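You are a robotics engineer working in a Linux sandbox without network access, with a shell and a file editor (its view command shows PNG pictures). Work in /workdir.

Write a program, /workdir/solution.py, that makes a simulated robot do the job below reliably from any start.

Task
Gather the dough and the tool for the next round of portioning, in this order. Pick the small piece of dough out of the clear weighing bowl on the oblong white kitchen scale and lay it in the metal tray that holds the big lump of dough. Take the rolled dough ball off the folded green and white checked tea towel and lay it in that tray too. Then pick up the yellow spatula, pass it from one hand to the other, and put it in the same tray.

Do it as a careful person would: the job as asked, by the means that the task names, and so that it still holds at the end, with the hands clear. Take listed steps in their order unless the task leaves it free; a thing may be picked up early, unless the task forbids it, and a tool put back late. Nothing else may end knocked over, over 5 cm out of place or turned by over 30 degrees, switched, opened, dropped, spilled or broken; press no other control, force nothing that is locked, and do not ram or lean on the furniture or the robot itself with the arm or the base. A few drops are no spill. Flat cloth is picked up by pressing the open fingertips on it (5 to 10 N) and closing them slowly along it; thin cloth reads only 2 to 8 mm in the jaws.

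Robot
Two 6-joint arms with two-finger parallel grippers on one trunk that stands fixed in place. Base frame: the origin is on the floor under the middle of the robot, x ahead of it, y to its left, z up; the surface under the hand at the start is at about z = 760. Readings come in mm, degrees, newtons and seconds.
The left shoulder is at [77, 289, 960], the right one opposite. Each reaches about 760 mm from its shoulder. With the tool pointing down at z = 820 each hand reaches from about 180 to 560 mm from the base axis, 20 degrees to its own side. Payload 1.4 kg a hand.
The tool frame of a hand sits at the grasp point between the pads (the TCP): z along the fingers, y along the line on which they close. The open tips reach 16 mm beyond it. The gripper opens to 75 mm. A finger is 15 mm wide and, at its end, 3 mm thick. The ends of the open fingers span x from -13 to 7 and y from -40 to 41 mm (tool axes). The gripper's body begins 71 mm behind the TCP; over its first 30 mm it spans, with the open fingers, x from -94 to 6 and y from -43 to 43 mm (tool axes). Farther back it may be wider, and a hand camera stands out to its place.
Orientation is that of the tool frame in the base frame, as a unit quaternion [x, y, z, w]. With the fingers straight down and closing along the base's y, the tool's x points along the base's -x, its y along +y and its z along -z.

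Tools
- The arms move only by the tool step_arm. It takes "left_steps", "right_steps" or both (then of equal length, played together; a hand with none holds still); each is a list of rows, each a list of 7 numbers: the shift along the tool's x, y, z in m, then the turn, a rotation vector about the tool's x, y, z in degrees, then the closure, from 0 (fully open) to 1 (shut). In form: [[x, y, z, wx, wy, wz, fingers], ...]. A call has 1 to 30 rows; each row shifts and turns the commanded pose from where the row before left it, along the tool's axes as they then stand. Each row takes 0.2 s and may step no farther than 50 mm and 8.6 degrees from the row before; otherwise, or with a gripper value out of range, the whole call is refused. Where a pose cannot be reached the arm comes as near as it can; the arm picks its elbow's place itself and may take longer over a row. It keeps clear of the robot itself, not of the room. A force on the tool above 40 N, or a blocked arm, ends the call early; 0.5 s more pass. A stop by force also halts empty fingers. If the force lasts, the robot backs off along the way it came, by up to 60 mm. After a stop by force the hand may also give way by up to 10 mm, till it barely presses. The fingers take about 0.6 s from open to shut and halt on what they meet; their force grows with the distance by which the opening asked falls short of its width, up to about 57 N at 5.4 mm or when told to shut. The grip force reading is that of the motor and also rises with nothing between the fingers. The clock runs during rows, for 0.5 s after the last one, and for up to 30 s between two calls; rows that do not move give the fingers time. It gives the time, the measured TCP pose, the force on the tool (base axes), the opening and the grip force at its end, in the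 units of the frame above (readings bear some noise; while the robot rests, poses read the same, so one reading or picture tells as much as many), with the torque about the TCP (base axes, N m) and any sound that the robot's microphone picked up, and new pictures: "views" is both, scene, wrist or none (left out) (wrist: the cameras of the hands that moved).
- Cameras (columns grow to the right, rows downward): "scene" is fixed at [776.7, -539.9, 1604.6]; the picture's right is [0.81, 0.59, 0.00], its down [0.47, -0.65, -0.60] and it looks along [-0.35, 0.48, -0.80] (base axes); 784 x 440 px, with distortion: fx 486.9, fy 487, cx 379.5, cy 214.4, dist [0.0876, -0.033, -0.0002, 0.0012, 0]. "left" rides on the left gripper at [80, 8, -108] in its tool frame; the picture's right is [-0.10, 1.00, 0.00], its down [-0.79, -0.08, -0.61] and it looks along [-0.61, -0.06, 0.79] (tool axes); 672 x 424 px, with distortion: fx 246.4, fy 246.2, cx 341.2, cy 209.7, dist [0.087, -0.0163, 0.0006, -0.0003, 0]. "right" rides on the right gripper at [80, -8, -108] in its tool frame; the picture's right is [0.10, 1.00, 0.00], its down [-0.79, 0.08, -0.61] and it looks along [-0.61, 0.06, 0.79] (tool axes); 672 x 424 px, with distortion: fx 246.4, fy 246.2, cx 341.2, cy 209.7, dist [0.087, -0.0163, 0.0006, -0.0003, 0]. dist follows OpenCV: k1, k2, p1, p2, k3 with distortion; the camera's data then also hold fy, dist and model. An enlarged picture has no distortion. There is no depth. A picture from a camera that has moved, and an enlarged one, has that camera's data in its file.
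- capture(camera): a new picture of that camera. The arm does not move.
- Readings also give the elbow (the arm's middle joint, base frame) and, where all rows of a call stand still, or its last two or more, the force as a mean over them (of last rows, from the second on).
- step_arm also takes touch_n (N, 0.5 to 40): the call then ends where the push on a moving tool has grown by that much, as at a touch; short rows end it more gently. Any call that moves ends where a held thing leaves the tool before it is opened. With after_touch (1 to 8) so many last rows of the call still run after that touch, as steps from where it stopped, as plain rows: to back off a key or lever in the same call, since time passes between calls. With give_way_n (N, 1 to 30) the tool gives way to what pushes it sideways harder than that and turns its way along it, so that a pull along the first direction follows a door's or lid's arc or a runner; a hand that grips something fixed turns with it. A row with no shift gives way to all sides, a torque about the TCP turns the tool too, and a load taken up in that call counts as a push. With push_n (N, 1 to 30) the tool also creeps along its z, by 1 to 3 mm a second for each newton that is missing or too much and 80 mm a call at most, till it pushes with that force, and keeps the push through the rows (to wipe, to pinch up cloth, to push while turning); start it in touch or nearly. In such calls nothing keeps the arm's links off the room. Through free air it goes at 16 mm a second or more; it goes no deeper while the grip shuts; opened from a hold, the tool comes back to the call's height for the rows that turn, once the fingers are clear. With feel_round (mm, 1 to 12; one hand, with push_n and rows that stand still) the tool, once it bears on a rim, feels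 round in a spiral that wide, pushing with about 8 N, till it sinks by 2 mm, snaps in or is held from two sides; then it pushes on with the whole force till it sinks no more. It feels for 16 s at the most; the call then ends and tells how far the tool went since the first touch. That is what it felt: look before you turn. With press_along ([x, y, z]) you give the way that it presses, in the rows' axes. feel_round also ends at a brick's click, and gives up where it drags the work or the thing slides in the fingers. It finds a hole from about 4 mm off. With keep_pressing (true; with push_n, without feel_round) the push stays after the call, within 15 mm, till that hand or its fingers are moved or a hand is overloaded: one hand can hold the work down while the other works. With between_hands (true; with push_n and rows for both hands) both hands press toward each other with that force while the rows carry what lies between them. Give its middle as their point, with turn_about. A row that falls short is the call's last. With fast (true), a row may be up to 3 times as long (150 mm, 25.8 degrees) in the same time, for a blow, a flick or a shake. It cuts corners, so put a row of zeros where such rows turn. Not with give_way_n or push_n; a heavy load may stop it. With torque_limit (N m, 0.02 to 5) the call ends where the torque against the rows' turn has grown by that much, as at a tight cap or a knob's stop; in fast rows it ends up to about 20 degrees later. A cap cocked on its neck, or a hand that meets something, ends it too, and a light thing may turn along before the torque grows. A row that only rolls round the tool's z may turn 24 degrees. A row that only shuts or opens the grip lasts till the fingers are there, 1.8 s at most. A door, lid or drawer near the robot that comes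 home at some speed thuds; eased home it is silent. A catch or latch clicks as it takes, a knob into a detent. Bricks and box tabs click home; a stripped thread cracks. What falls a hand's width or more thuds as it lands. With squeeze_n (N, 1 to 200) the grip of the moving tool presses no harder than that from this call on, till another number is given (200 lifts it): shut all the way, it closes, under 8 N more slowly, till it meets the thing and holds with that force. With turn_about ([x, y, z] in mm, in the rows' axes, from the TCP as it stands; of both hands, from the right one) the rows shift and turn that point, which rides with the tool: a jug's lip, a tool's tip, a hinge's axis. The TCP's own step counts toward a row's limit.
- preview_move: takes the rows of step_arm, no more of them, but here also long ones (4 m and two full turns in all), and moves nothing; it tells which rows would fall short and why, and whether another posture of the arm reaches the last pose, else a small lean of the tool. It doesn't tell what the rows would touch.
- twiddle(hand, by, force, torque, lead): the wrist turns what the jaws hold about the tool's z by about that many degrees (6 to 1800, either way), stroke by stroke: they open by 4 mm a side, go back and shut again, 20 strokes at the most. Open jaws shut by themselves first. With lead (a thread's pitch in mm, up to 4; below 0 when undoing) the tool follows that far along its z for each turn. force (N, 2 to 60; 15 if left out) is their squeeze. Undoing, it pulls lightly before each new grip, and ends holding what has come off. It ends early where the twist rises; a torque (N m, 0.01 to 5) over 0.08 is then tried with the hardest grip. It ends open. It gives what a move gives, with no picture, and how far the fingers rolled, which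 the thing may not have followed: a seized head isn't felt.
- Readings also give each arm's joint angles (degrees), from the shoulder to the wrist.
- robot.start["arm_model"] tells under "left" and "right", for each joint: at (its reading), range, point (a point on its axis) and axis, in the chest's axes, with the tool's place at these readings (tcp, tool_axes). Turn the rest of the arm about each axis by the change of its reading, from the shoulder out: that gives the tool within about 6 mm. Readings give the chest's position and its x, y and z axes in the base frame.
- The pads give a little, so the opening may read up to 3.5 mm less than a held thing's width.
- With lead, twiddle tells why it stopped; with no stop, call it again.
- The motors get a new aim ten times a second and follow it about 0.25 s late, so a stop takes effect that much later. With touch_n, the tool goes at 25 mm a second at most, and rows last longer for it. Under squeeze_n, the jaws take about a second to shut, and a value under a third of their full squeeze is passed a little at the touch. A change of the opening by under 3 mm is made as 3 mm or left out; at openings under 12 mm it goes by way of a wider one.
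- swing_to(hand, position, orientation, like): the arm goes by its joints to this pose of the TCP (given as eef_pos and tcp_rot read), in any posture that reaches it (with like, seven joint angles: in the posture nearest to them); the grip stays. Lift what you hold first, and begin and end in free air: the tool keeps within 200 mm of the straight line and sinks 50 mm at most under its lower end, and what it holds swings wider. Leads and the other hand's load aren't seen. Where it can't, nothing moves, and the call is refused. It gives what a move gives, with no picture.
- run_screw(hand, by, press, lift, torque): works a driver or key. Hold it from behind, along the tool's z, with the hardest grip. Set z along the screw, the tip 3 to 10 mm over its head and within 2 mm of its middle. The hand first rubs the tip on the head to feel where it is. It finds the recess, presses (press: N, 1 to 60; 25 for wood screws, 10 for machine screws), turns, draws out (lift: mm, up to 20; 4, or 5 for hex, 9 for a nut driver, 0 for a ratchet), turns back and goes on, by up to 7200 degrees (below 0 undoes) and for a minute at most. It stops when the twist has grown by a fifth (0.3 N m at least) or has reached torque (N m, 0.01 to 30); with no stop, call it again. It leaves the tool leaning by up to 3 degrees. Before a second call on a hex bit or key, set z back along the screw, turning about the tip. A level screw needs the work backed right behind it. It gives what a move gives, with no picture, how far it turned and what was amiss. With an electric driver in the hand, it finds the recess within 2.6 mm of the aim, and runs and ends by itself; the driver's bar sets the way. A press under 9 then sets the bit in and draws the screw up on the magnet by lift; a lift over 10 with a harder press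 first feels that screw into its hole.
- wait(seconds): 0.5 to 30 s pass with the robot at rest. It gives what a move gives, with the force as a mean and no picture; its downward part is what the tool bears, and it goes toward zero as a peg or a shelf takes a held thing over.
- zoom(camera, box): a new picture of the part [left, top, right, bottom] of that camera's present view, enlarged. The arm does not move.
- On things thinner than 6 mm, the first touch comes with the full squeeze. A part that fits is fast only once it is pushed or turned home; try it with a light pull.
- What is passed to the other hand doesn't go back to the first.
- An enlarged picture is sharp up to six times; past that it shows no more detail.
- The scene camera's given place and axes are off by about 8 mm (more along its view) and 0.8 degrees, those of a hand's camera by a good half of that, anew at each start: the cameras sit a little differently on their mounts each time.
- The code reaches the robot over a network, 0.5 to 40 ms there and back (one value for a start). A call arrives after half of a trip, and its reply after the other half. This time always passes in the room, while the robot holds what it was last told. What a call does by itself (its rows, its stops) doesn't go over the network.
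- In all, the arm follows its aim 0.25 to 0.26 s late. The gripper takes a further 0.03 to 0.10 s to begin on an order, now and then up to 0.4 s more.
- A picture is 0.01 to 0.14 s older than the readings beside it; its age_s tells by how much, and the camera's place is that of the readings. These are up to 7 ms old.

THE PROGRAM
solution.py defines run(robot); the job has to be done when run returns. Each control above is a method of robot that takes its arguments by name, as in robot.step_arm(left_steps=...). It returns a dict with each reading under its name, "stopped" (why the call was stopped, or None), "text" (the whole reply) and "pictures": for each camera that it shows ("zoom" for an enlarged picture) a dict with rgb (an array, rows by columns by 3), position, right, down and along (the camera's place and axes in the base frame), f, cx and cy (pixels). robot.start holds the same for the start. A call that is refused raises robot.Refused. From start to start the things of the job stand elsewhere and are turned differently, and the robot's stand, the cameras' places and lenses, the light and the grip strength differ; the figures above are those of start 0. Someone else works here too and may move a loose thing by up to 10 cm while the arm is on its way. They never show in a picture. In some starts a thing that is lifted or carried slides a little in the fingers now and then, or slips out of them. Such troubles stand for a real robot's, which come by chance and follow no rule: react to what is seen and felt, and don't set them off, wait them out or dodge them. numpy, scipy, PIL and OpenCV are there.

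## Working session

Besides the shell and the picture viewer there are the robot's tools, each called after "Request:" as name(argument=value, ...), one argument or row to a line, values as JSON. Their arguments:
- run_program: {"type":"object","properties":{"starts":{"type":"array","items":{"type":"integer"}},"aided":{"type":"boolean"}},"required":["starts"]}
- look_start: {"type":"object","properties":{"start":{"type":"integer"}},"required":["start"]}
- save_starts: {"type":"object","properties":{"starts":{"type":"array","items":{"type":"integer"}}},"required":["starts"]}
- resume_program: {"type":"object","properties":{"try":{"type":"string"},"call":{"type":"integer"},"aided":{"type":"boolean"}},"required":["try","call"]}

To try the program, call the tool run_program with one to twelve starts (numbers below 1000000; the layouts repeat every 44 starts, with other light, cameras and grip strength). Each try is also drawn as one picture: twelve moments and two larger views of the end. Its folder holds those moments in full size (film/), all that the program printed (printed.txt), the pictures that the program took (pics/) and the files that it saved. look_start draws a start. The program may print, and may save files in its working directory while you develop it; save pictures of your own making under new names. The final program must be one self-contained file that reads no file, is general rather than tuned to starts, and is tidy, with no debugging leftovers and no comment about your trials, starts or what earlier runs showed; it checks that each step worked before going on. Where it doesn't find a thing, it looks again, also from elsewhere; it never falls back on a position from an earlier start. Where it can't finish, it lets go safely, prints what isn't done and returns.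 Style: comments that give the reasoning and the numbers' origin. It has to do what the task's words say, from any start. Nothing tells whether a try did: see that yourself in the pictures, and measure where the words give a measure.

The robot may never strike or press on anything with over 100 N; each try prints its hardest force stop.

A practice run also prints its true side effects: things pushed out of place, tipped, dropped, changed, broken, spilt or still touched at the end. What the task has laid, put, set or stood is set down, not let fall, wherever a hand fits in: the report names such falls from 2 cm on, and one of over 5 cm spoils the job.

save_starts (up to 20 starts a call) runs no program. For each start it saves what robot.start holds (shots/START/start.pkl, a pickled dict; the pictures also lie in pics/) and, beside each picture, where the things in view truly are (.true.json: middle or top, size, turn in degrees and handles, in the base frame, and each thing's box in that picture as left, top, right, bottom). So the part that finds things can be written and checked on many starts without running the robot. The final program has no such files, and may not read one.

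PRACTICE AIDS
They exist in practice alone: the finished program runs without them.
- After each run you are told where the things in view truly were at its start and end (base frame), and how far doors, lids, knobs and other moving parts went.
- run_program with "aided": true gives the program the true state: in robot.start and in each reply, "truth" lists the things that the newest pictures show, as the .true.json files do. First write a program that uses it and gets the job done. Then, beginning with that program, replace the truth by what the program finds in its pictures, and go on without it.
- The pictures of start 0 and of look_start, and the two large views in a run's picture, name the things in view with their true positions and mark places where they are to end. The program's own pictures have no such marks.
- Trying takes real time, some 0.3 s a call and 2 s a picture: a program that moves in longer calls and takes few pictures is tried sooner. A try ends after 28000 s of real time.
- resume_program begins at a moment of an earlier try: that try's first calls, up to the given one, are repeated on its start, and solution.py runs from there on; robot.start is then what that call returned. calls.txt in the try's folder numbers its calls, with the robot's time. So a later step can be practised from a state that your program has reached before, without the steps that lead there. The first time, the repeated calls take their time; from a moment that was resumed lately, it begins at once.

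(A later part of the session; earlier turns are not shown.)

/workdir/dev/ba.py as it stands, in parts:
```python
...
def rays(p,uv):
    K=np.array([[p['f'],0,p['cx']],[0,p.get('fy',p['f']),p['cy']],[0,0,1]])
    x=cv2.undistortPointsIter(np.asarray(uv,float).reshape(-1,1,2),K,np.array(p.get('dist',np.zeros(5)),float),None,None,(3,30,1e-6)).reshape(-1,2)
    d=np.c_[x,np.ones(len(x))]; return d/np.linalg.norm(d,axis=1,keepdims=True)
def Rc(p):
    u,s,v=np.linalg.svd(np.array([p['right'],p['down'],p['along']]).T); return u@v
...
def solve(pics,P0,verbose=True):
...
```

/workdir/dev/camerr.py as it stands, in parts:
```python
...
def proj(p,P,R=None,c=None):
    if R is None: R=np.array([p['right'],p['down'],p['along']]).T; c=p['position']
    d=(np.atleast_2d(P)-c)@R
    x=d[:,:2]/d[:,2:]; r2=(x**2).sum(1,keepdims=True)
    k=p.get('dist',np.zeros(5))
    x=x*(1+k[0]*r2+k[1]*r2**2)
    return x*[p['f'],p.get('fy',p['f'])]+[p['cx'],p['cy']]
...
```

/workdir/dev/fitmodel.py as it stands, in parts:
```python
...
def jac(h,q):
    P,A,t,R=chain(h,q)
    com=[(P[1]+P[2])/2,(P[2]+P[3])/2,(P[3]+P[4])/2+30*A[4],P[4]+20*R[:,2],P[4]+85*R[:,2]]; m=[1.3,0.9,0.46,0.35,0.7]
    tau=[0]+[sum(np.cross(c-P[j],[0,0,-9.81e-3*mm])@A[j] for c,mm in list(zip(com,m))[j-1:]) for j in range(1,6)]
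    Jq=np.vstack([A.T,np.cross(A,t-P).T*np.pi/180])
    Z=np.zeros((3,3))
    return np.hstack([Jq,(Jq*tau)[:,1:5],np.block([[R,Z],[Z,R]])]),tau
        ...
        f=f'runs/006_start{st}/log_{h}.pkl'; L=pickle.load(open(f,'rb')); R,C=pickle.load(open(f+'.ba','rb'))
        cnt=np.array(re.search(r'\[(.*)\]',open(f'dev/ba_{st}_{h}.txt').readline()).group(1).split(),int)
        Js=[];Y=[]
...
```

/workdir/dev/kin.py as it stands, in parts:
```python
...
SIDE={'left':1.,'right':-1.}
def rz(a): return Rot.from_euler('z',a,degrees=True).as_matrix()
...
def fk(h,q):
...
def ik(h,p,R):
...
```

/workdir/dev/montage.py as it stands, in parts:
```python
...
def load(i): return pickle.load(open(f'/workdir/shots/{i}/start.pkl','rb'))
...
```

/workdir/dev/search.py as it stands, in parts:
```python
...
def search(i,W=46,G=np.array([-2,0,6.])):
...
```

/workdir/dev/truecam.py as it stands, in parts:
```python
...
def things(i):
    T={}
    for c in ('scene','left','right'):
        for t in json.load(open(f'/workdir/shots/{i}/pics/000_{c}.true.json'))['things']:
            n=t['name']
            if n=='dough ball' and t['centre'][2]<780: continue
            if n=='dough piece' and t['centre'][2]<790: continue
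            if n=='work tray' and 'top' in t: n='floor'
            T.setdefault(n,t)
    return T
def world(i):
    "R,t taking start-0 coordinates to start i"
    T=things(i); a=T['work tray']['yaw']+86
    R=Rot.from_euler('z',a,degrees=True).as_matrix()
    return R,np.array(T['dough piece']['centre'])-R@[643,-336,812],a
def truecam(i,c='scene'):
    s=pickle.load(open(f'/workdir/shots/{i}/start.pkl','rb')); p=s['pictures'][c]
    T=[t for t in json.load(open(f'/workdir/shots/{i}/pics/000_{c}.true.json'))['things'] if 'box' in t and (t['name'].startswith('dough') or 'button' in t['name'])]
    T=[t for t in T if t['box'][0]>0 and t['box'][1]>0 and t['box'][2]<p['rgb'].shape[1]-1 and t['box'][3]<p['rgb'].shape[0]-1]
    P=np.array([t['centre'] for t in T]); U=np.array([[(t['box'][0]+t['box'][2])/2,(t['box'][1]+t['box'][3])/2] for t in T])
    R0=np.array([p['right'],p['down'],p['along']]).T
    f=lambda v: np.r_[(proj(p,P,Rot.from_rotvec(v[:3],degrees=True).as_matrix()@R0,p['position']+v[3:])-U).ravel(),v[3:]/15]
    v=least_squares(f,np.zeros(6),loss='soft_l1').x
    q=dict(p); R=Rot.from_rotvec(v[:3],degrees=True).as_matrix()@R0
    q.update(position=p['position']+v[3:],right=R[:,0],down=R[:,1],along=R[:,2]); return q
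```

```bash
cd /workdir; cat > dev/fitmodel2.py <<'E'
from fitmodel import *
from scipy.optimize import least_squares
def pred(h,q,th):
    s=SIDE[h]; tau=np.array(jac(h,q)[1])
    d=th[:6]+np.r_[0,th[6:10],0]*tau
    qq=np.array(q,float); qq[[0,1,3,4,5,6]]+=d*[-s,1,1,1,s,s]
    p,R=fk(h,qq)
    B=Rot.from_rotvec(np.r_[th[16:18],0],degrees=True).as_matrix(); b=np.array([60,300*s,900.])
    p=B@(p-b)+b+th[18:21];R=B@R
    return p+R@th[13:16],R@Rot.from_rotvec(th[10:13],degrees=True).as_matrix()
for name,sig in (('joints',np.r_[[4]*6,[.5]*4,[.4]*3,[4]*3,[.001]*5]),('+base',np.r_[[4]*6,[.5]*4,[.4]*3,[4]*3,1,1,5,5,5])):
  print(name)
  for st in (19,31,24):
    for h in SIDE:
        f=f'runs/006_start{st}/log_{h}.pkl'; L=pickle.load(open(f,'rb')); R,C=pickle.load(open(f+'.ba','rb'))
        cnt=np.array(re.search(r'\[(.*)\]',open(f'dev/ba_{st}_{h}.txt').readline()).group(1).split(),int)
        D=[]
        for (hh,r,c,qc),Rt,Ct,n in zip(L,R,C,cnt):
            if n<30: continue
            p=c['pictures'][h];E=Rt@Rc(p).T; tcp=np.array(r[h+'_eef_pos']); Rr=fk(h,r[h+'_joint angles'])[1]
            D.append((r[h+'_joint angles'],Ct+E@(tcp-p['position']),E@Rr))
        def res(th):
            o=[]
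            for q,p,Rm in D:
                a,b=pred(h,q,th); o+=[Rot.from_matrix(Rm@b.T).as_rotvec(degrees=True)*5,p-a]
            return np.r_[np.concatenate(o),th/sig]
        s=least_squares(res,np.zeros(21),x_scale=sig); th=s.x; r=s.fun[:-21].reshape(-1,6)
        print(st,h,'off',th[:6],'k',(th[6:10]*100).round(),'rot',th[10:13],'t',th[13:16],'B',th[16:],'rms',(r.std(0)*[2,2,2,1,1,1]))
E
cd dev; sed -i "s#f'runs#f'/workdir/runs#; s#f'dev/ba_#f'/workdir/dev/ba_#" fitmodel2.py; time python3 fitmodel2.py
```

```text
joints
19 left off [ 1.5  2.  -3.8  3.6 -1.6  5.7] k [ 2. 10. 56. 45.] rot [ 0.1 -0.  -0.1] t [ 6.3  4.4 -2. ] B [ 0. -0.  0.  0.  0.] rms [2.1 1.6 2.1 0.7 1.2 1.4]
19 right off [ 0.4 -2.1  2.  -2.4 -0.9 -1.3] k [10.  0. 41. 39.] rot [-0.3 -0.4  0. ] t [ 2.1 -2.5 -4.9] B [-0. -0. -0. -0. -0.] rms [1.1 0.8 1.8 0.6 0.7 0.4]
31 left off [-0.5  5.  -8.8  5.9  2.6 -3.7] k [ -8.  50.  25. -36.] rot [-0.2  0.5  0. ] t [-0.4 -0.5  4.8] B [ 0. -0.  0. -0.  0.] rms [2.  1.3 1.8 1.6 2.3 1.2]
31 right off [-0.4  4.8 -6.   5.3 -0.6  1.2] k [-9.  4. 63. -6.] rot [-0.9  0.3 -0. ] t [ 0.1 -0.7  7.6] B [-0.  0.  0.  0.  0.] rms [1.6 2.6 2.5 1.7 2.3 1.3]
24 left off [-1.5 -3.3  3.1 -3.9  2.8  0.8] k [17. -8. 50. -4.] rot [-0.2 -0.6  0. ] t [ 4.9 -1.8 -8. ] B [ 0. -0. -0. -0. -0.] rms [2.5 2.5 1.3 1.3 1.9 0.8]
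24 right off [-0.4  6.6 -6.4  6.3 -2.4  0.5] k [-15.  -3.  74. -32.] rot [-0.7  0.5  0. ] t [ 6.9 -1.8 -8. ] B [-0.  0.  0.  0.  0.] rms [2.9 3.1 2.3 2.1 3.8 1.6]
+base
19 left off [ 0.7  0.3 -0.4  2.1 -2.2  6.5] k [ 3.  5. 65. 22.] rot [-0.  -0.1 -0.1] t [ 7.2  3.5 -1.7] B [ 0.4 -0.5 10.3  5.8  1.2] rms [1.4 1.1 1.3 0.3 1.  0.9]
19 right off [ 0.3 -0.9  0.7 -1.9 -0.5 -1.3] k [ 6. 10. 38. 49.] rot [-0.2 -0.4  0. ] t [ 1.9 -2.9 -4.7] B [-0.1 -0.6 -0.6 -0.6 -1.2] rms [1.  0.7 1.3 0.6 0.7 0.4]
31 left off [-0.7  1.4 -1.7  4.1  2.3 -3.5] k [ 1. 11. 64. -7.] rot [-0.1  0.1  0. ] t [ 2.4 -0.7  4.3] B [ 0.2 -0.6 14.5 -4.7 -1.2] rms [0.7 0.8 1.5 0.3 0.9 0.4]
31 right off [0.2 0.6 0.3 3.  0.1 0.5] k [ 3. -3. 71. 38.] rot [-0.7  0.1 -0. ] t [ 0.2 -0.1  7.1] B [-0.2 -0.7 16.2 -0.5 -1.1] rms [1.6 1.6 1.6 0.6 1.  0.9]
24 left off [-0.3 -0.6 -0.9 -2.7  2.6 -0.2] k [ 7. 11. 36. 10.] rot [ 0.1 -0.5  0. ] t [ 4.8  0.2 -6.3] B [  0.3  -0.1 -11.9  -6.9   1.4] rms [1.  0.5 1.1 0.6 0.7 0.4]
24 right off [ 0.5  1.3 -0.9  5.3 -1.2 -0.5] k [-1.  5. 84. 45.] rot [ 0.  -0.1  0. ] t [ 8.8  0.  -5.9] B [-0.4 -0.7 23.7 -1.6 -3.6] rms [1.5 1.1 1.4 1.  1.3 0.5]
real	0m29.820s
user	0m27.553s
sys	0m0.213s
```

```bash
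cd /workdir; cat > dev/an4.py <<'E'
import pickle,sys,numpy as np
sys.path.insert(0,'/workdir/dev')
from kin import *
np.set_printoptions(precision=2,suppress=True,linewidth=190)
for st,h in ((19,'right'),(24,'left')):
    L=pickle.load(open(f'runs/006_start{st}/log_{h}.pkl','rb')); prev=None
    for hh,r,c,qc in L:
        q=ik(h,np.array(r[h+'_eef_pos']),fk(h,r[h+'_joint angles'])[1])
        if prev is not None: print(np.delete(qc-prev,2).round().astype(int),np.delete((qc-q)*np.sign(qc-prev),2))
        prev=qc
    print()
E
python3 dev/an4.py
```

```text
[ 15  11 -16   6   0   0] [0.17 0.36 0.37 0.3  0.   0.13]
[ -4  15 -12  -3   0   0] [ 0.31  0.16 -0.92  0.78 -0.   -0.27]
[12  4 -8  4  0  0] [-0.01  0.29 -0.34 -0.43  0.   -0.02]
[  3  -4   7  -3   0 -37] [0.25 1.17 0.82 0.65 0.   0.23]
[-17  -9  15  -7   0  73] [ 0.24  1.2   0.72  0.51 -0.    0.3 ]
[ -9   0   6  -1 -19  20] [0.2  0.89 0.48 0.53 0.49 0.06]
[ 20   5 -12   5  39 -49] [ 0.15 -0.06 -0.26 -0.22  0.24  0.66]
[-11  -5  -1 -11 -20  -8] [ 0.22  0.43  1.04 -0.18  0.4   0.48]
[  9   8 -13  -5   0   0] [ 0.16  0.47  0.06  0.61  0.   -0.04]
[ -4  -3  18 -20 -16 -32] [0.09 0.84 0.75 0.7  0.44 0.36]
[-4 -2  0 -4 16 32] [ 0.18  1.15 -0.02  0.53  0.23  0.34]
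[ 0 -6  7  9 16 33] [ 0.09  0.71 -0.07  0.77  0.33  0.26]
[  5   1  -3  16 -15 -97] [0.22 0.27 0.39 0.37 0.19 0.43]
[ 6 -4 10 15 -1 65] [ 0.29  0.71 -0.    0.51  0.09  0.26]
[ 10  -4  16 -22   0   0] [ 0.    0.9   0.85  0.66  0.   -0.07]
[-19 -17  24 -22   0   0] [ 0.24  0.5   0.78  0.88 -0.    0.49]

[ 15  11 -16   6   0   0] [ 0.12  0.6   0.36  0.06  0.   -0.01]
[ -4  15 -12  -3   0   0] [ 0.12  0.77  0.53  0.44 -0.   -0.18]
[12  4 -8  4  0  0] [ 0.18  0.81  0.31  0.    0.   -0.11]
[-3 -4  7 -3  0 37] [0.2  1.   0.37 0.38 0.   0.43]
[ -3  -9  15  -7   0 -73] [ 0.22  0.73 -0.02 -0.05  0.    0.37]
[  9   0   6  -1  19 -20] [ 0.07 -0.01  0.33  0.3   0.3   0.51]
[-20   5 -12   5 -39  49] [ 0.23 -0.31 -0.59 -0.48  0.34  0.06]
[  4  -5  -1 -11  20   8] [ 0.08  1.47 -0.78  1.01  0.1   0.31]
[  9   8 -13  -5   0   0] [ 0.27  0.36 -0.31  0.67  0.   -0.21]
[  1  -3  18 -20  16  32] [0.19 0.43 0.09 0.25 0.13 0.24]
[ -9  -2   0  -4 -16 -32] [0.07 1.13 0.25 0.42 0.52 0.43]
[ -6  -6   7   9 -16 -33] [-0.06  1.18  0.63  0.02  0.2   0.19]
[-1  1 -3 16 15 97] [ 0.02 -0.07  0.37  0.08  0.2   0.5 ]
[ 16  -4  10  15   1 -65] [0.36 0.71 0.16 0.15 0.19 0.47]
[ 10  -4  16 -22   0   0] [ 0.26  0.84  0.66  0.42  0.   -0.1 ]
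[-19 -17  24 -22   0   0] [-0.06  0.32  0.12  0.3   0.    0.19]
```

```bash
cd /workdir; cat > dev/col.py <<'E'
import sys; sys.path.insert(0,'/workdir/dev')
from truecam import *
np.set_printoptions(precision=2,suppress=True,linewidth=190)
def balance(rgb):
    f=rgb.astype(np.float32); mx=f.max(2); mn=f.min(2)
    g=f[(mx>110)&(mx<245)&(mx-mn<0.22*mx)]
    w=np.median(g/g.mean(1,keepdims=True),0)
    return f/w,w
S={}
W=[]
for i in range(40):
    s=pickle.load(open(f'shots/{i}/start.pkl','rb'))
    for c in ('scene','left','right'):
        p=s['pictures'][c]; f,w=balance(p['rgb']); W.append(w)
        f=cv2.GaussianBlur(f,(0,0),0.7)
        hsv=cv2.cvtColor(f/255,cv2.COLOR_RGB2HSV)
        for t in json.load(open(f'shots/{i}/pics/000_{c}.true.json'))['things']:
            if 'box' not in t: continue
            b=t['box']; n=t['name']; x=hsv[max(0,b[1]):b[3],max(0,b[0]):b[2]].reshape(-1,3)
            if n.startswith('dough'):
                n=('bowlpiece' if t['centre'][2]>790 else 'dough')+c[0].replace('l','h').replace('r','h')
                x=x[(x[:,1]>0.25)&(x[:,0]<80)&(x[:,2]>0.15)]
            elif n=='spatula': x=x[(x[:,1]>0.6)&(x[:,0]<80)&(x[:,2]>0.15)]
            elif 'towel' in n: x=x[(x[:,1]>0.35)&(x[:,0]>80)&(x[:,0]<180)]
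            else: continue
            if len(x)>15: S.setdefault(n,[]).append(np.r_[np.percentile(x[:,0],[10,50,90]),np.percentile(x[:,1],[50,90]),np.median(x[:,2])])
print(np.percentile(W,[0,50,100],axis=0))
for n,v in S.items(): print(n,len(v)); print(np.percentile(v,[0,3,50,97,100],axis=0))
p=truecam(3); f,w=balance(p['rgb']); hsv=cv2.cvtColor(cv2.GaussianBlur(f,(0,0),1)/255,cv2.COLOR_RGB2HSV)
for n,(u,v) in dict(pin=(615,205),sugar=(490,370),teal=(715,215),floor=(100,250),cream=(680,300)).items(): print(n,hsv[v,u])
p=truecam(16); f,w=balance(p['rgb']); hsv=cv2.cvtColor(cv2.GaussianBlur(f,(0,0),1)/255,cv2.COLOR_RGB2HSV)
for n,(u,v) in dict(pin=(545,108),sugar=(567,292),teal=(650,45),oil=(730,290),oil2=(690,425),cream=(700,260)).items(): print(n,hsv[v,u])
E
python3 dev/col.py
```

```text
[[0.91 0.99 0.91]
 [1.03 1.02 0.95]
 [1.08 1.03 1.08]]
bowlpieces 40
[[41.5  43.82 44.86  0.38  0.46  0.49]
 [42.4  44.32 45.14  0.44  0.48  0.51]
 [43.47 45.02 45.79  0.47  0.51  0.61]
 [44.17 45.33 46.4   0.48  0.53  0.76]
 [44.22 45.52 46.56  0.48  0.53  0.82]]
doughs 309
[[41.21 43.13 44.32  0.33  0.38  0.34]
 [41.87 43.65 44.61  0.38  0.44  0.39]
 [43.56 44.75 45.62  0.46  0.52  0.54]
 [45.74 47.45 62.35  0.5   0.57  0.73]
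 [46.26 48.31 66.47  0.52  0.59  0.92]]
spatula 116
[[54.8  56.8  57.36  0.62  0.67  0.24]
 [56.48 57.06 57.62  0.63  0.68  0.43]
 [57.14 57.61 58.06  0.81  0.87  0.64]
 [57.76 58.2  58.71  0.93  0.97  0.82]
 [59.01 59.69 59.8   0.94  1.    0.98]]
folded tea towel 113
[[114.28 125.3  127.29   0.37   0.4    0.19]
 [119.83 126.19 127.86   0.38   0.4    0.3 ]
 [126.72 128.63 129.89   0.4    0.45   0.39]
 [130.28 132.04 133.31   0.44   0.48   0.49]
 [132.16 133.28 136.91   0.45   0.5    0.55]]
bowlpieceh 35
[[40.32 41.73 42.97  0.28  0.31  0.47]
 [40.46 41.98 43.02  0.29  0.32  0.48]
 [41.7  42.99 44.32  0.31  0.34  0.6 ]
 [43.91 44.88 45.68  0.44  0.48  0.75]
 [43.92 44.96 45.86  0.44  0.5   0.88]]
doughh 503
[[40.67 42.93 43.53  0.31  0.35  0.3 ]
 [42.62 44.16 44.94  0.39  0.46  0.4 ]
 [43.9  44.92 45.76  0.46  0.51  0.56]
 [45.71 47.34 59.57  0.49  0.53  0.73]
 [46.98 49.01 62.64  0.5   0.56  0.89]]
pin [31.74  0.43  0.54]
sugar [38.84  0.23  0.72]
teal [161.25   0.37   0.29]
floor [49.21  0.05  0.57]
cream [29.93  0.1   0.72]
pin [31.58  0.46  0.44]
sugar [37.93  0.2   0.72]
teal [161.1    0.34   0.32]
oil [42.26  0.69  0.59]
oil2 [32.    0.06  0.28]
cream [54.34  0.06  0.79]
```

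```bash
cd /workdir; cat > dev/an5.py <<'E'
import sys; sys.path.insert(0,'/workdir/dev')
from truecam import *
from kin import *
from ba import rays,Rc
np.set_printoptions(precision=0,suppress=True)
def tri(obs):
    A=np.zeros((3,3));b=np.zeros(3)
    for i,uv in obs:
        p=truecam(i); d=Rc(p)@rays(p,[uv])[0]; Q=np.eye(3)-np.outer(d,d); A+=Q;b+=Q@p['position']
    x=np.linalg.solve(A,b); return x,[proj(truecam(i),x)[0]-uv for i,uv in obs]
print('front right top',tri([(16,(265,245)),(34,(1134-784,703-440)),(39,(346,1056-880)),(0,(131,255))]))
print('front right bot',tri([(16,(267,271)),(34,(1135-784,726-440)),(0,(143,280)),(39,(347,1082-880))]))
print('back right top',tri([(16,(91,300)),(34,(1022-784,748-440)),(39,(352,988-880)),(0,(47,203))]))
print('front left top',tri([(25,(1266-784,131)),(32,(411,558-440)),(9,(1240-784,502-440))]))
print('front left bot',tri([(25,(1264-784,158)),(32,(411,585-440)),(9,(1238-784,524-440))]))
print('pole foot',tri([(16,(80,130)),(25,(1028-784,128)),(39,(550,1002-880)),(0,(227,92))]))
p=truecam(1)
z=json.load(open('runs/003_start1/pics/002_zoom.json')); p.update(f=z['f'],fy=z['f'],cx=z['cx'],cy=z['cy'],dist=np.zeros(5),rgb=cv2.imread('runs/003_start1/pics/002_zoom.png')[:,:,::-1])
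S=7; a,b=np.meshgrid(np.arange(-100,100,1/S),np.arange(30,-30,-1/S))
P=np.stack([a,b,0*a],-1)@rz(143).T+[235,0,763.5]
uv=proj(p,P.reshape(-1,3)).reshape(*a.shape,2).astype('f4')
im=cv2.remap(p['rgb'][:,:,::-1].copy(),uv[...,0],uv[...,1],cv2.INTER_CUBIC); o=im.copy()
for t in range(-100,100,10): cv2.line(o,(int((t+100)*S),0),(int((t+100)*S),999),(0,0,255) if t==0 else (200,0,0),1)
for t in range(-30,30,10): cv2.line(o,(0,int((30-t)*S)),(1999,int((30-t)*S)),(0,0,255) if t==0 else (200,0,0),1)
top=cv2.addWeighted(im,0.75,o,0.25,0)
out=[]
for i in (1,3,18,8):
    p=truecam(i); Rw,tw,_=world(i); S=1
    a,b=np.meshgrid(np.arange(-175,175,1/S),np.arange(175,-175,-1/S))
    P=(np.stack([a,b,0*a],-1)@rz(4).T+[608,-81,787])@Rw.T+tw
    uv=proj(p,P.reshape(-1,3)).reshape(*a.shape,2).astype('f4')
    im=cv2.remap(p['rgb'][:,:,::-1].copy(),uv[...,0],uv[...,1],cv2.INTER_CUBIC)
    for t in range(-144,145,16):
        for x,y in((t,144),(t,-144),(144,t),(-144,t)): im[175-y,175+x]=(0,0,255)
    out.append(im)
cv2.imwrite('dev/m1.png',np.vstack([top,np.hstack(out)]))
E
python3 dev/an5.py
```

```text
front right top (array([ 156., -429.,  853.]), [array([-6., -3.]), array([-3., -3.]), array([-0.,  2.]), array([-3.,  8.])])
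front right bot (array([ 158., -431.,  787.]), [array([-1.,  1.]), array([-1., -2.]), array([-0.,  2.]), array([-1.,  0.])])
back right top (array([ -76., -435.,  853.]), [array([ 1., -0.]), array([-2., -1.]), array([0., 0.]), array([-1.,  1.])])
front left top (array([148., 440., 850.]), [array([-1., -2.]), array([1., 1.]), array([-0.,  1.])])
front left bot (array([167., 430., 793.]), [array([-1., -0.]), array([-1.,  2.]), array([ 1., -1.])])
pole foot (array([-44.,  -3., 858.]), [array([2., 1.]), array([1., 2.]), array([-1., -3.]), array([-0., -2.])])
```

View /workdir/dev/m1.png

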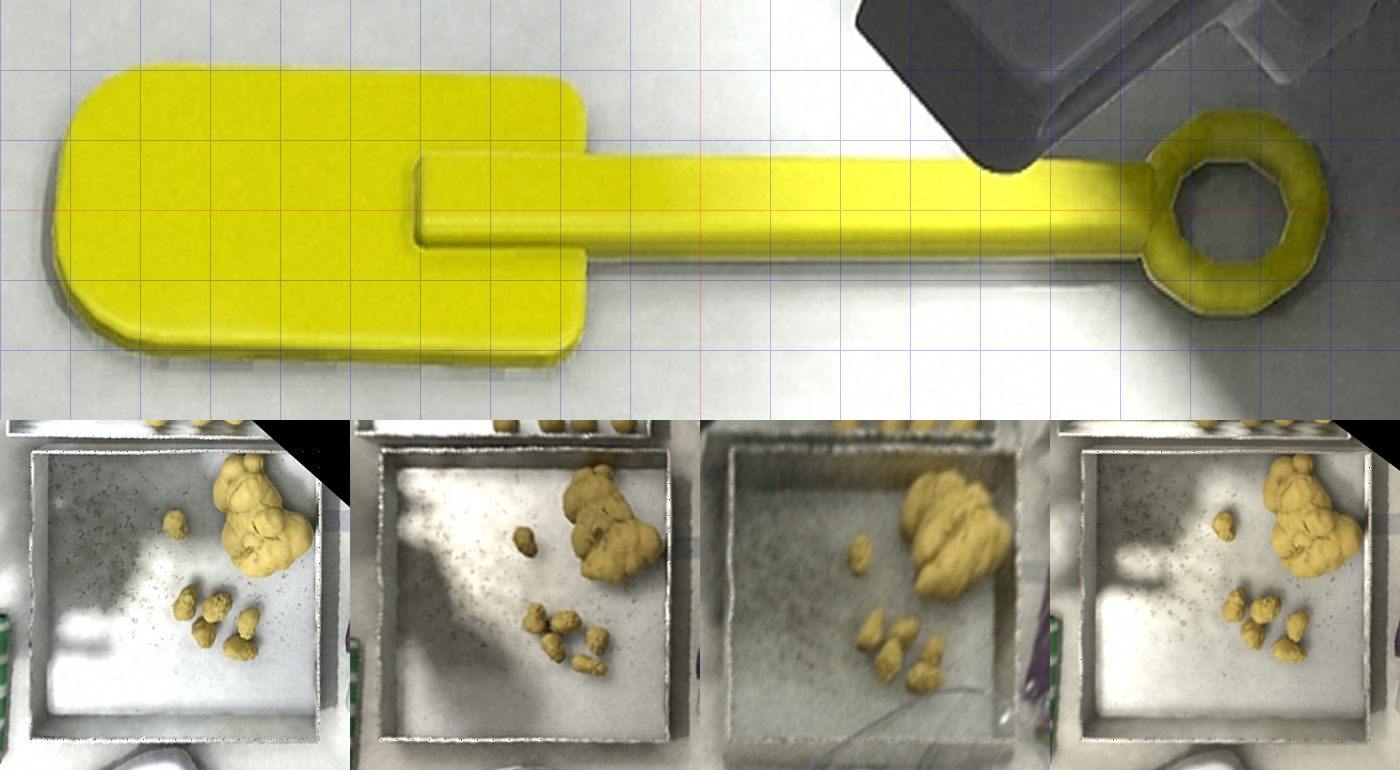

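```bash
cd /workdir; ls; ls dev runs; cat dev/kin.py; cat dev/mv.py; cat solution.py
```

```text
dev
pics
runs
shots
solution.py
start0
dev:
__pycache__
an1.py
an2.py
an3.py
an4.py
an5.py
ba.py
ba_19_left.txt
ba_19_right.txt
ba_24_left.txt
ba_24_right.txt
ba_31_left.txt
ba_31_right.txt
camerr.py
col.py
fitmodel.py
fitmodel2.py
k0.py
kin.py
m1.png
m2.png
mont.py
montage.py
mv.py
search.py
t1.py
tab.py
truecam.py

runs:
003_start1
004_start6
005_start1
006_start19
006_start24
006_start31
import numpy as np
from scipy.spatial.transform import Rotation as Rot
SIDE={'left':1.,'right':-1.}
def rz(a): return Rot.from_euler('z',a,degrees=True).as_matrix()
def ry(a): return Rot.from_euler('y',a,degrees=True).as_matrix()
def rx(a): return Rot.from_euler('x',a,degrees=True).as_matrix()
DOWN=np.diag([-1.,1,-1])
def fk(h,q):
    "q: 7 readings"
    s=SIDE[h]
    R=rz(-s*q[0]); p=np.array([60,300*s,960.])+R@[20,0,0]
    R=R@ry(q[1]); p=p+R@[0,0,264]
    R=R@ry(q[3]-90); p=p+R@[245,0,60]
    R=R@ry(q[4]-90); p=p+R@[0,0,-74]
    R=R@rx(s*(q[5]-90))@rz(s*q[6]); p=p+R@[-44,0,-166.3]
    return p,R@DOWN
def ik(h,p,R):
    s=SIDE[h]
    W=p-R@[44,0,166.3]-[60,300*s,960]
    az=np.degrees(np.arctan2(W[1],W[0])); L=rz(-az)@R@DOWN
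    u=L[:,2]
    pitch=np.degrees(np.arctan2(u[0],u[2])); yaw=np.degrees(-np.arcsin(u[1]))
    M=rx(-yaw)@ry(-pitch)@L; roll=np.degrees(np.arctan2(M[1,0],M[0,0]))
    r=np.hypot(W[0],W[1])-20+74*np.sin(np.radians(pitch)); z=W[2]+74*np.cos(np.radians(pitch))
    d=np.hypot(r,z); a,b=264,np.hypot(245,60)
    if d>a+b: return None
    bend=np.degrees(np.arccos((d*d-a*a-b*b)/(2*a*b)))
    q2=np.degrees(np.arctan2(r,z)-np.arccos((d*d+a*a-b*b)/(2*a*d)))
    q4=bend+np.degrees(np.arctan2(60,245))
    return np.array([-s*az,q2,0,q4,pitch-q2-q4+180,90+s*yaw,s*roll])
def ok(q,m=0):
    return q is not None and -88+m<q[1]<118-m and q[3]<175-m and abs(q[4])<88-m and 2+m<q[5]<178-m and abs(q[6])<118-m
def orient(az,tilt,roll=0):
    return rz(az)@ry(-tilt)@rz(roll)@DOWN
if __name__=='__main__':
    import pickle
    for i in (0,5,16):
        s=pickle.load(open(f'/workdir/shots/{i}/start.pkl','rb'))
        for h in SIDE:
            q=s['arm_model'][h]['at'];p,R=fk(h,q)
            print(p.round(1),s[h+'_eef_pos'],Rot.from_matrix(R).as_quat().round(3),s[h+'_tcp_rot'],(ik(h,p,R)-q).round(3))
    q=[20,30,0,70,50,60,40]
    for h in SIDE: print(ik(h,*fk(h,q)))
import numpy as np, pickle
from kin import *
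np.set_printoptions(precision=1,suppress=True,linewidth=160)
def pose(r,h): return np.array(r[h+'_eef_pos']),Rot.from_quat(r[h+'_tcp_rot']).as_matrix()
class M:
    def __init__(s,robot):
        s.robot=robot; s.r=robot.start; s.cmd={h:pose(s.r,h) for h in SIDE}; s.g={h:0 for h in SIDE}
    def go(s,h,p,R=None,grip=None,step=30,quiet=False,**kw):
        p0,R0=s.cmd[h]; p=np.array(p,float)
        if R is None: R=R0
        if grip is not None: s.g[h]=grip
        rv=Rot.from_matrix(R0.T@R).as_rotvec(degrees=True)
        n=int(max(1,np.ceil(np.linalg.norm(p-p0)/step),np.ceil(np.linalg.norm(rv)/7)))
        rows=[];Ri=R0
        for i in range(n):
            rows.append([*(Ri.T@(p-p0)/n/1000),*(rv/n),s.g[h]]); Ri=Ri@Rot.from_rotvec(rv/n,degrees=True).as_matrix()
        for i in range(0,n,30):
            r=s.robot.step_arm(**{h+'_steps':rows[i:i+30]},**kw)
            if r['stopped']: break
        s.cmd[h]=(p,R); s.r=r
        pm,Rm=pose(r,h)
        extra={k:v for k,v in r.items() if not k.startswith(('left_','right_','chest')) and k not in('text','time','truth','pictures','stopped') and 'allow' not in k}
        if not quiet: print(h,p,'err',pm-p,Rot.from_matrix(Rm@R.T).as_rotvec(degrees=True),'F',r[h+'_force'],'w',r[h+'_gripper_width'],'q',r[h+'_joint angles'],r['stopped'],extra,r['time'])
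        if r['stopped']: s.cmd[h]=(pm,Rm)
        return r
    def joint(s,h,p,R,**kw):
        "joint-space path"
        q0=ik(h,*s.cmd[h]); q1=ik(h,np.array(p,float),R)
        n=int(np.ceil(abs(q1-q0).max()/25))
        for i in range(1,n+1): r=s.go(h,*fk(h,q0+(q1-q0)*i/n),quiet=i<n,**kw)
        return r
def zoom_at(robot,sc,P,half):
    d=np.array(P,float)-sc['position']; z=d@sc['along']
    x=np.array([d@sc['right'],d@sc['down']])/z; r2=x@x; x=x*(1+sc['dist'][0]*r2+sc['dist'][1]*r2*r2)
    u=np.array([sc['cx'],sc['cy']])+sc['f']*x; h=half*sc['f']/z
    box=[int(max(0,u[0]-h*1.5)),int(max(0,u[1]-h)),int(min(784,u[0]+h*1.5)),int(min(440,u[1]+h))]
    return robot.zoom(camera='scene',box=box)['pictures']['zoom']
import sys
sys.path.insert(0,'/workdir/dev')
from mv import *
def run(robot):
    s=robot.start; m=M(robot)
    for h,o in (('right','left'),('left','right')):
        LOG=[]; sd=SIDE[h]
        m.joint(o,[330,330*SIDE[o],1000],orient(0,0))
        for p,t,le,ro in [((380,200,960),0,0,0),((380,100,960),0,0,0),((440,100,900),0,0,0),((400,20,900),0,0,0),((400,20,900),0,0,40),((420,100,900),0,0,-40),((420,100,900),0,20,-70),((420,100,900),0,-20,0),
                          ((480,100,930),15,0,0),((500,0,930),25,0,0),((520,0,880),30,15,30),((560,50,900),35,0,0),((520,100,900),25,-15,-30),((480,100,900),10,0,70),((330,100,900),-10,0,0),((300,50,850),0,0,0),((350,150,850),15,0,0)]:
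            p=np.array(p,float)*[1,sd,1]; az=np.degrees(np.arctan2(p[1]-300*sd,p[0]-60))
            R=rz(az)@ry(-t)@rx(le)@rz(ro)@DOWN
            q=ik(h,p,R)
            if not ok(q,3) or q[3]<28: print('skip',p,q); continue
            m.joint(h,p,R); r=m.go(h,p,R,quiet=True)
            LOG.append((h,{k:v for k,v in r.items() if k!='pictures'},robot.capture(camera=h),ik(h,p,R)))
        pickle.dump(LOG,open(f'log_{h}.pkl','wb'))
        m.go(h,m.cmd[h][0]+[0,0,120])
    # touch tests
    h='left'
    m.joint(h,[330,200,830],orient(-20,10)); 
    for tn in (1,3,6):
        m.go(h,[330,200,800],grip=0.5)
        r=m.go(h,[330,200,760],step=5,touch_n=tn); print(r['text'].split('chest position')[0][-300:] if tn==1 else '', r[h+'_eef_pos'])
        r=m.go(h,m.cmd[h][0]); print(r[h+'_eef_pos'])
    m.go(h,[330,200,800])
    for z in range(790,754,-3): r=m.go(h,[330,200,z])
    m.go(h,[330,200,830])
    # fine positioning
    for goal in ([340,190,820],[343,193,815],[339,190,818],[420,150,850]):
        for it in range(5):
            e=np.array(goal)-m.r[h+'_eef_pos']
            r=m.go(h,m.cmd[h][0]+e,quiet=True); print(goal,it,np.array(r[h+'_eef_pos'])-goal)
    # short fall
    r=m.go(h,[750,150,950]); print(r['text'][-400:])
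    m.cmd[h]=pose(r,h); r=m.go(h,m.cmd[h][0]+[-100,0,0])
```

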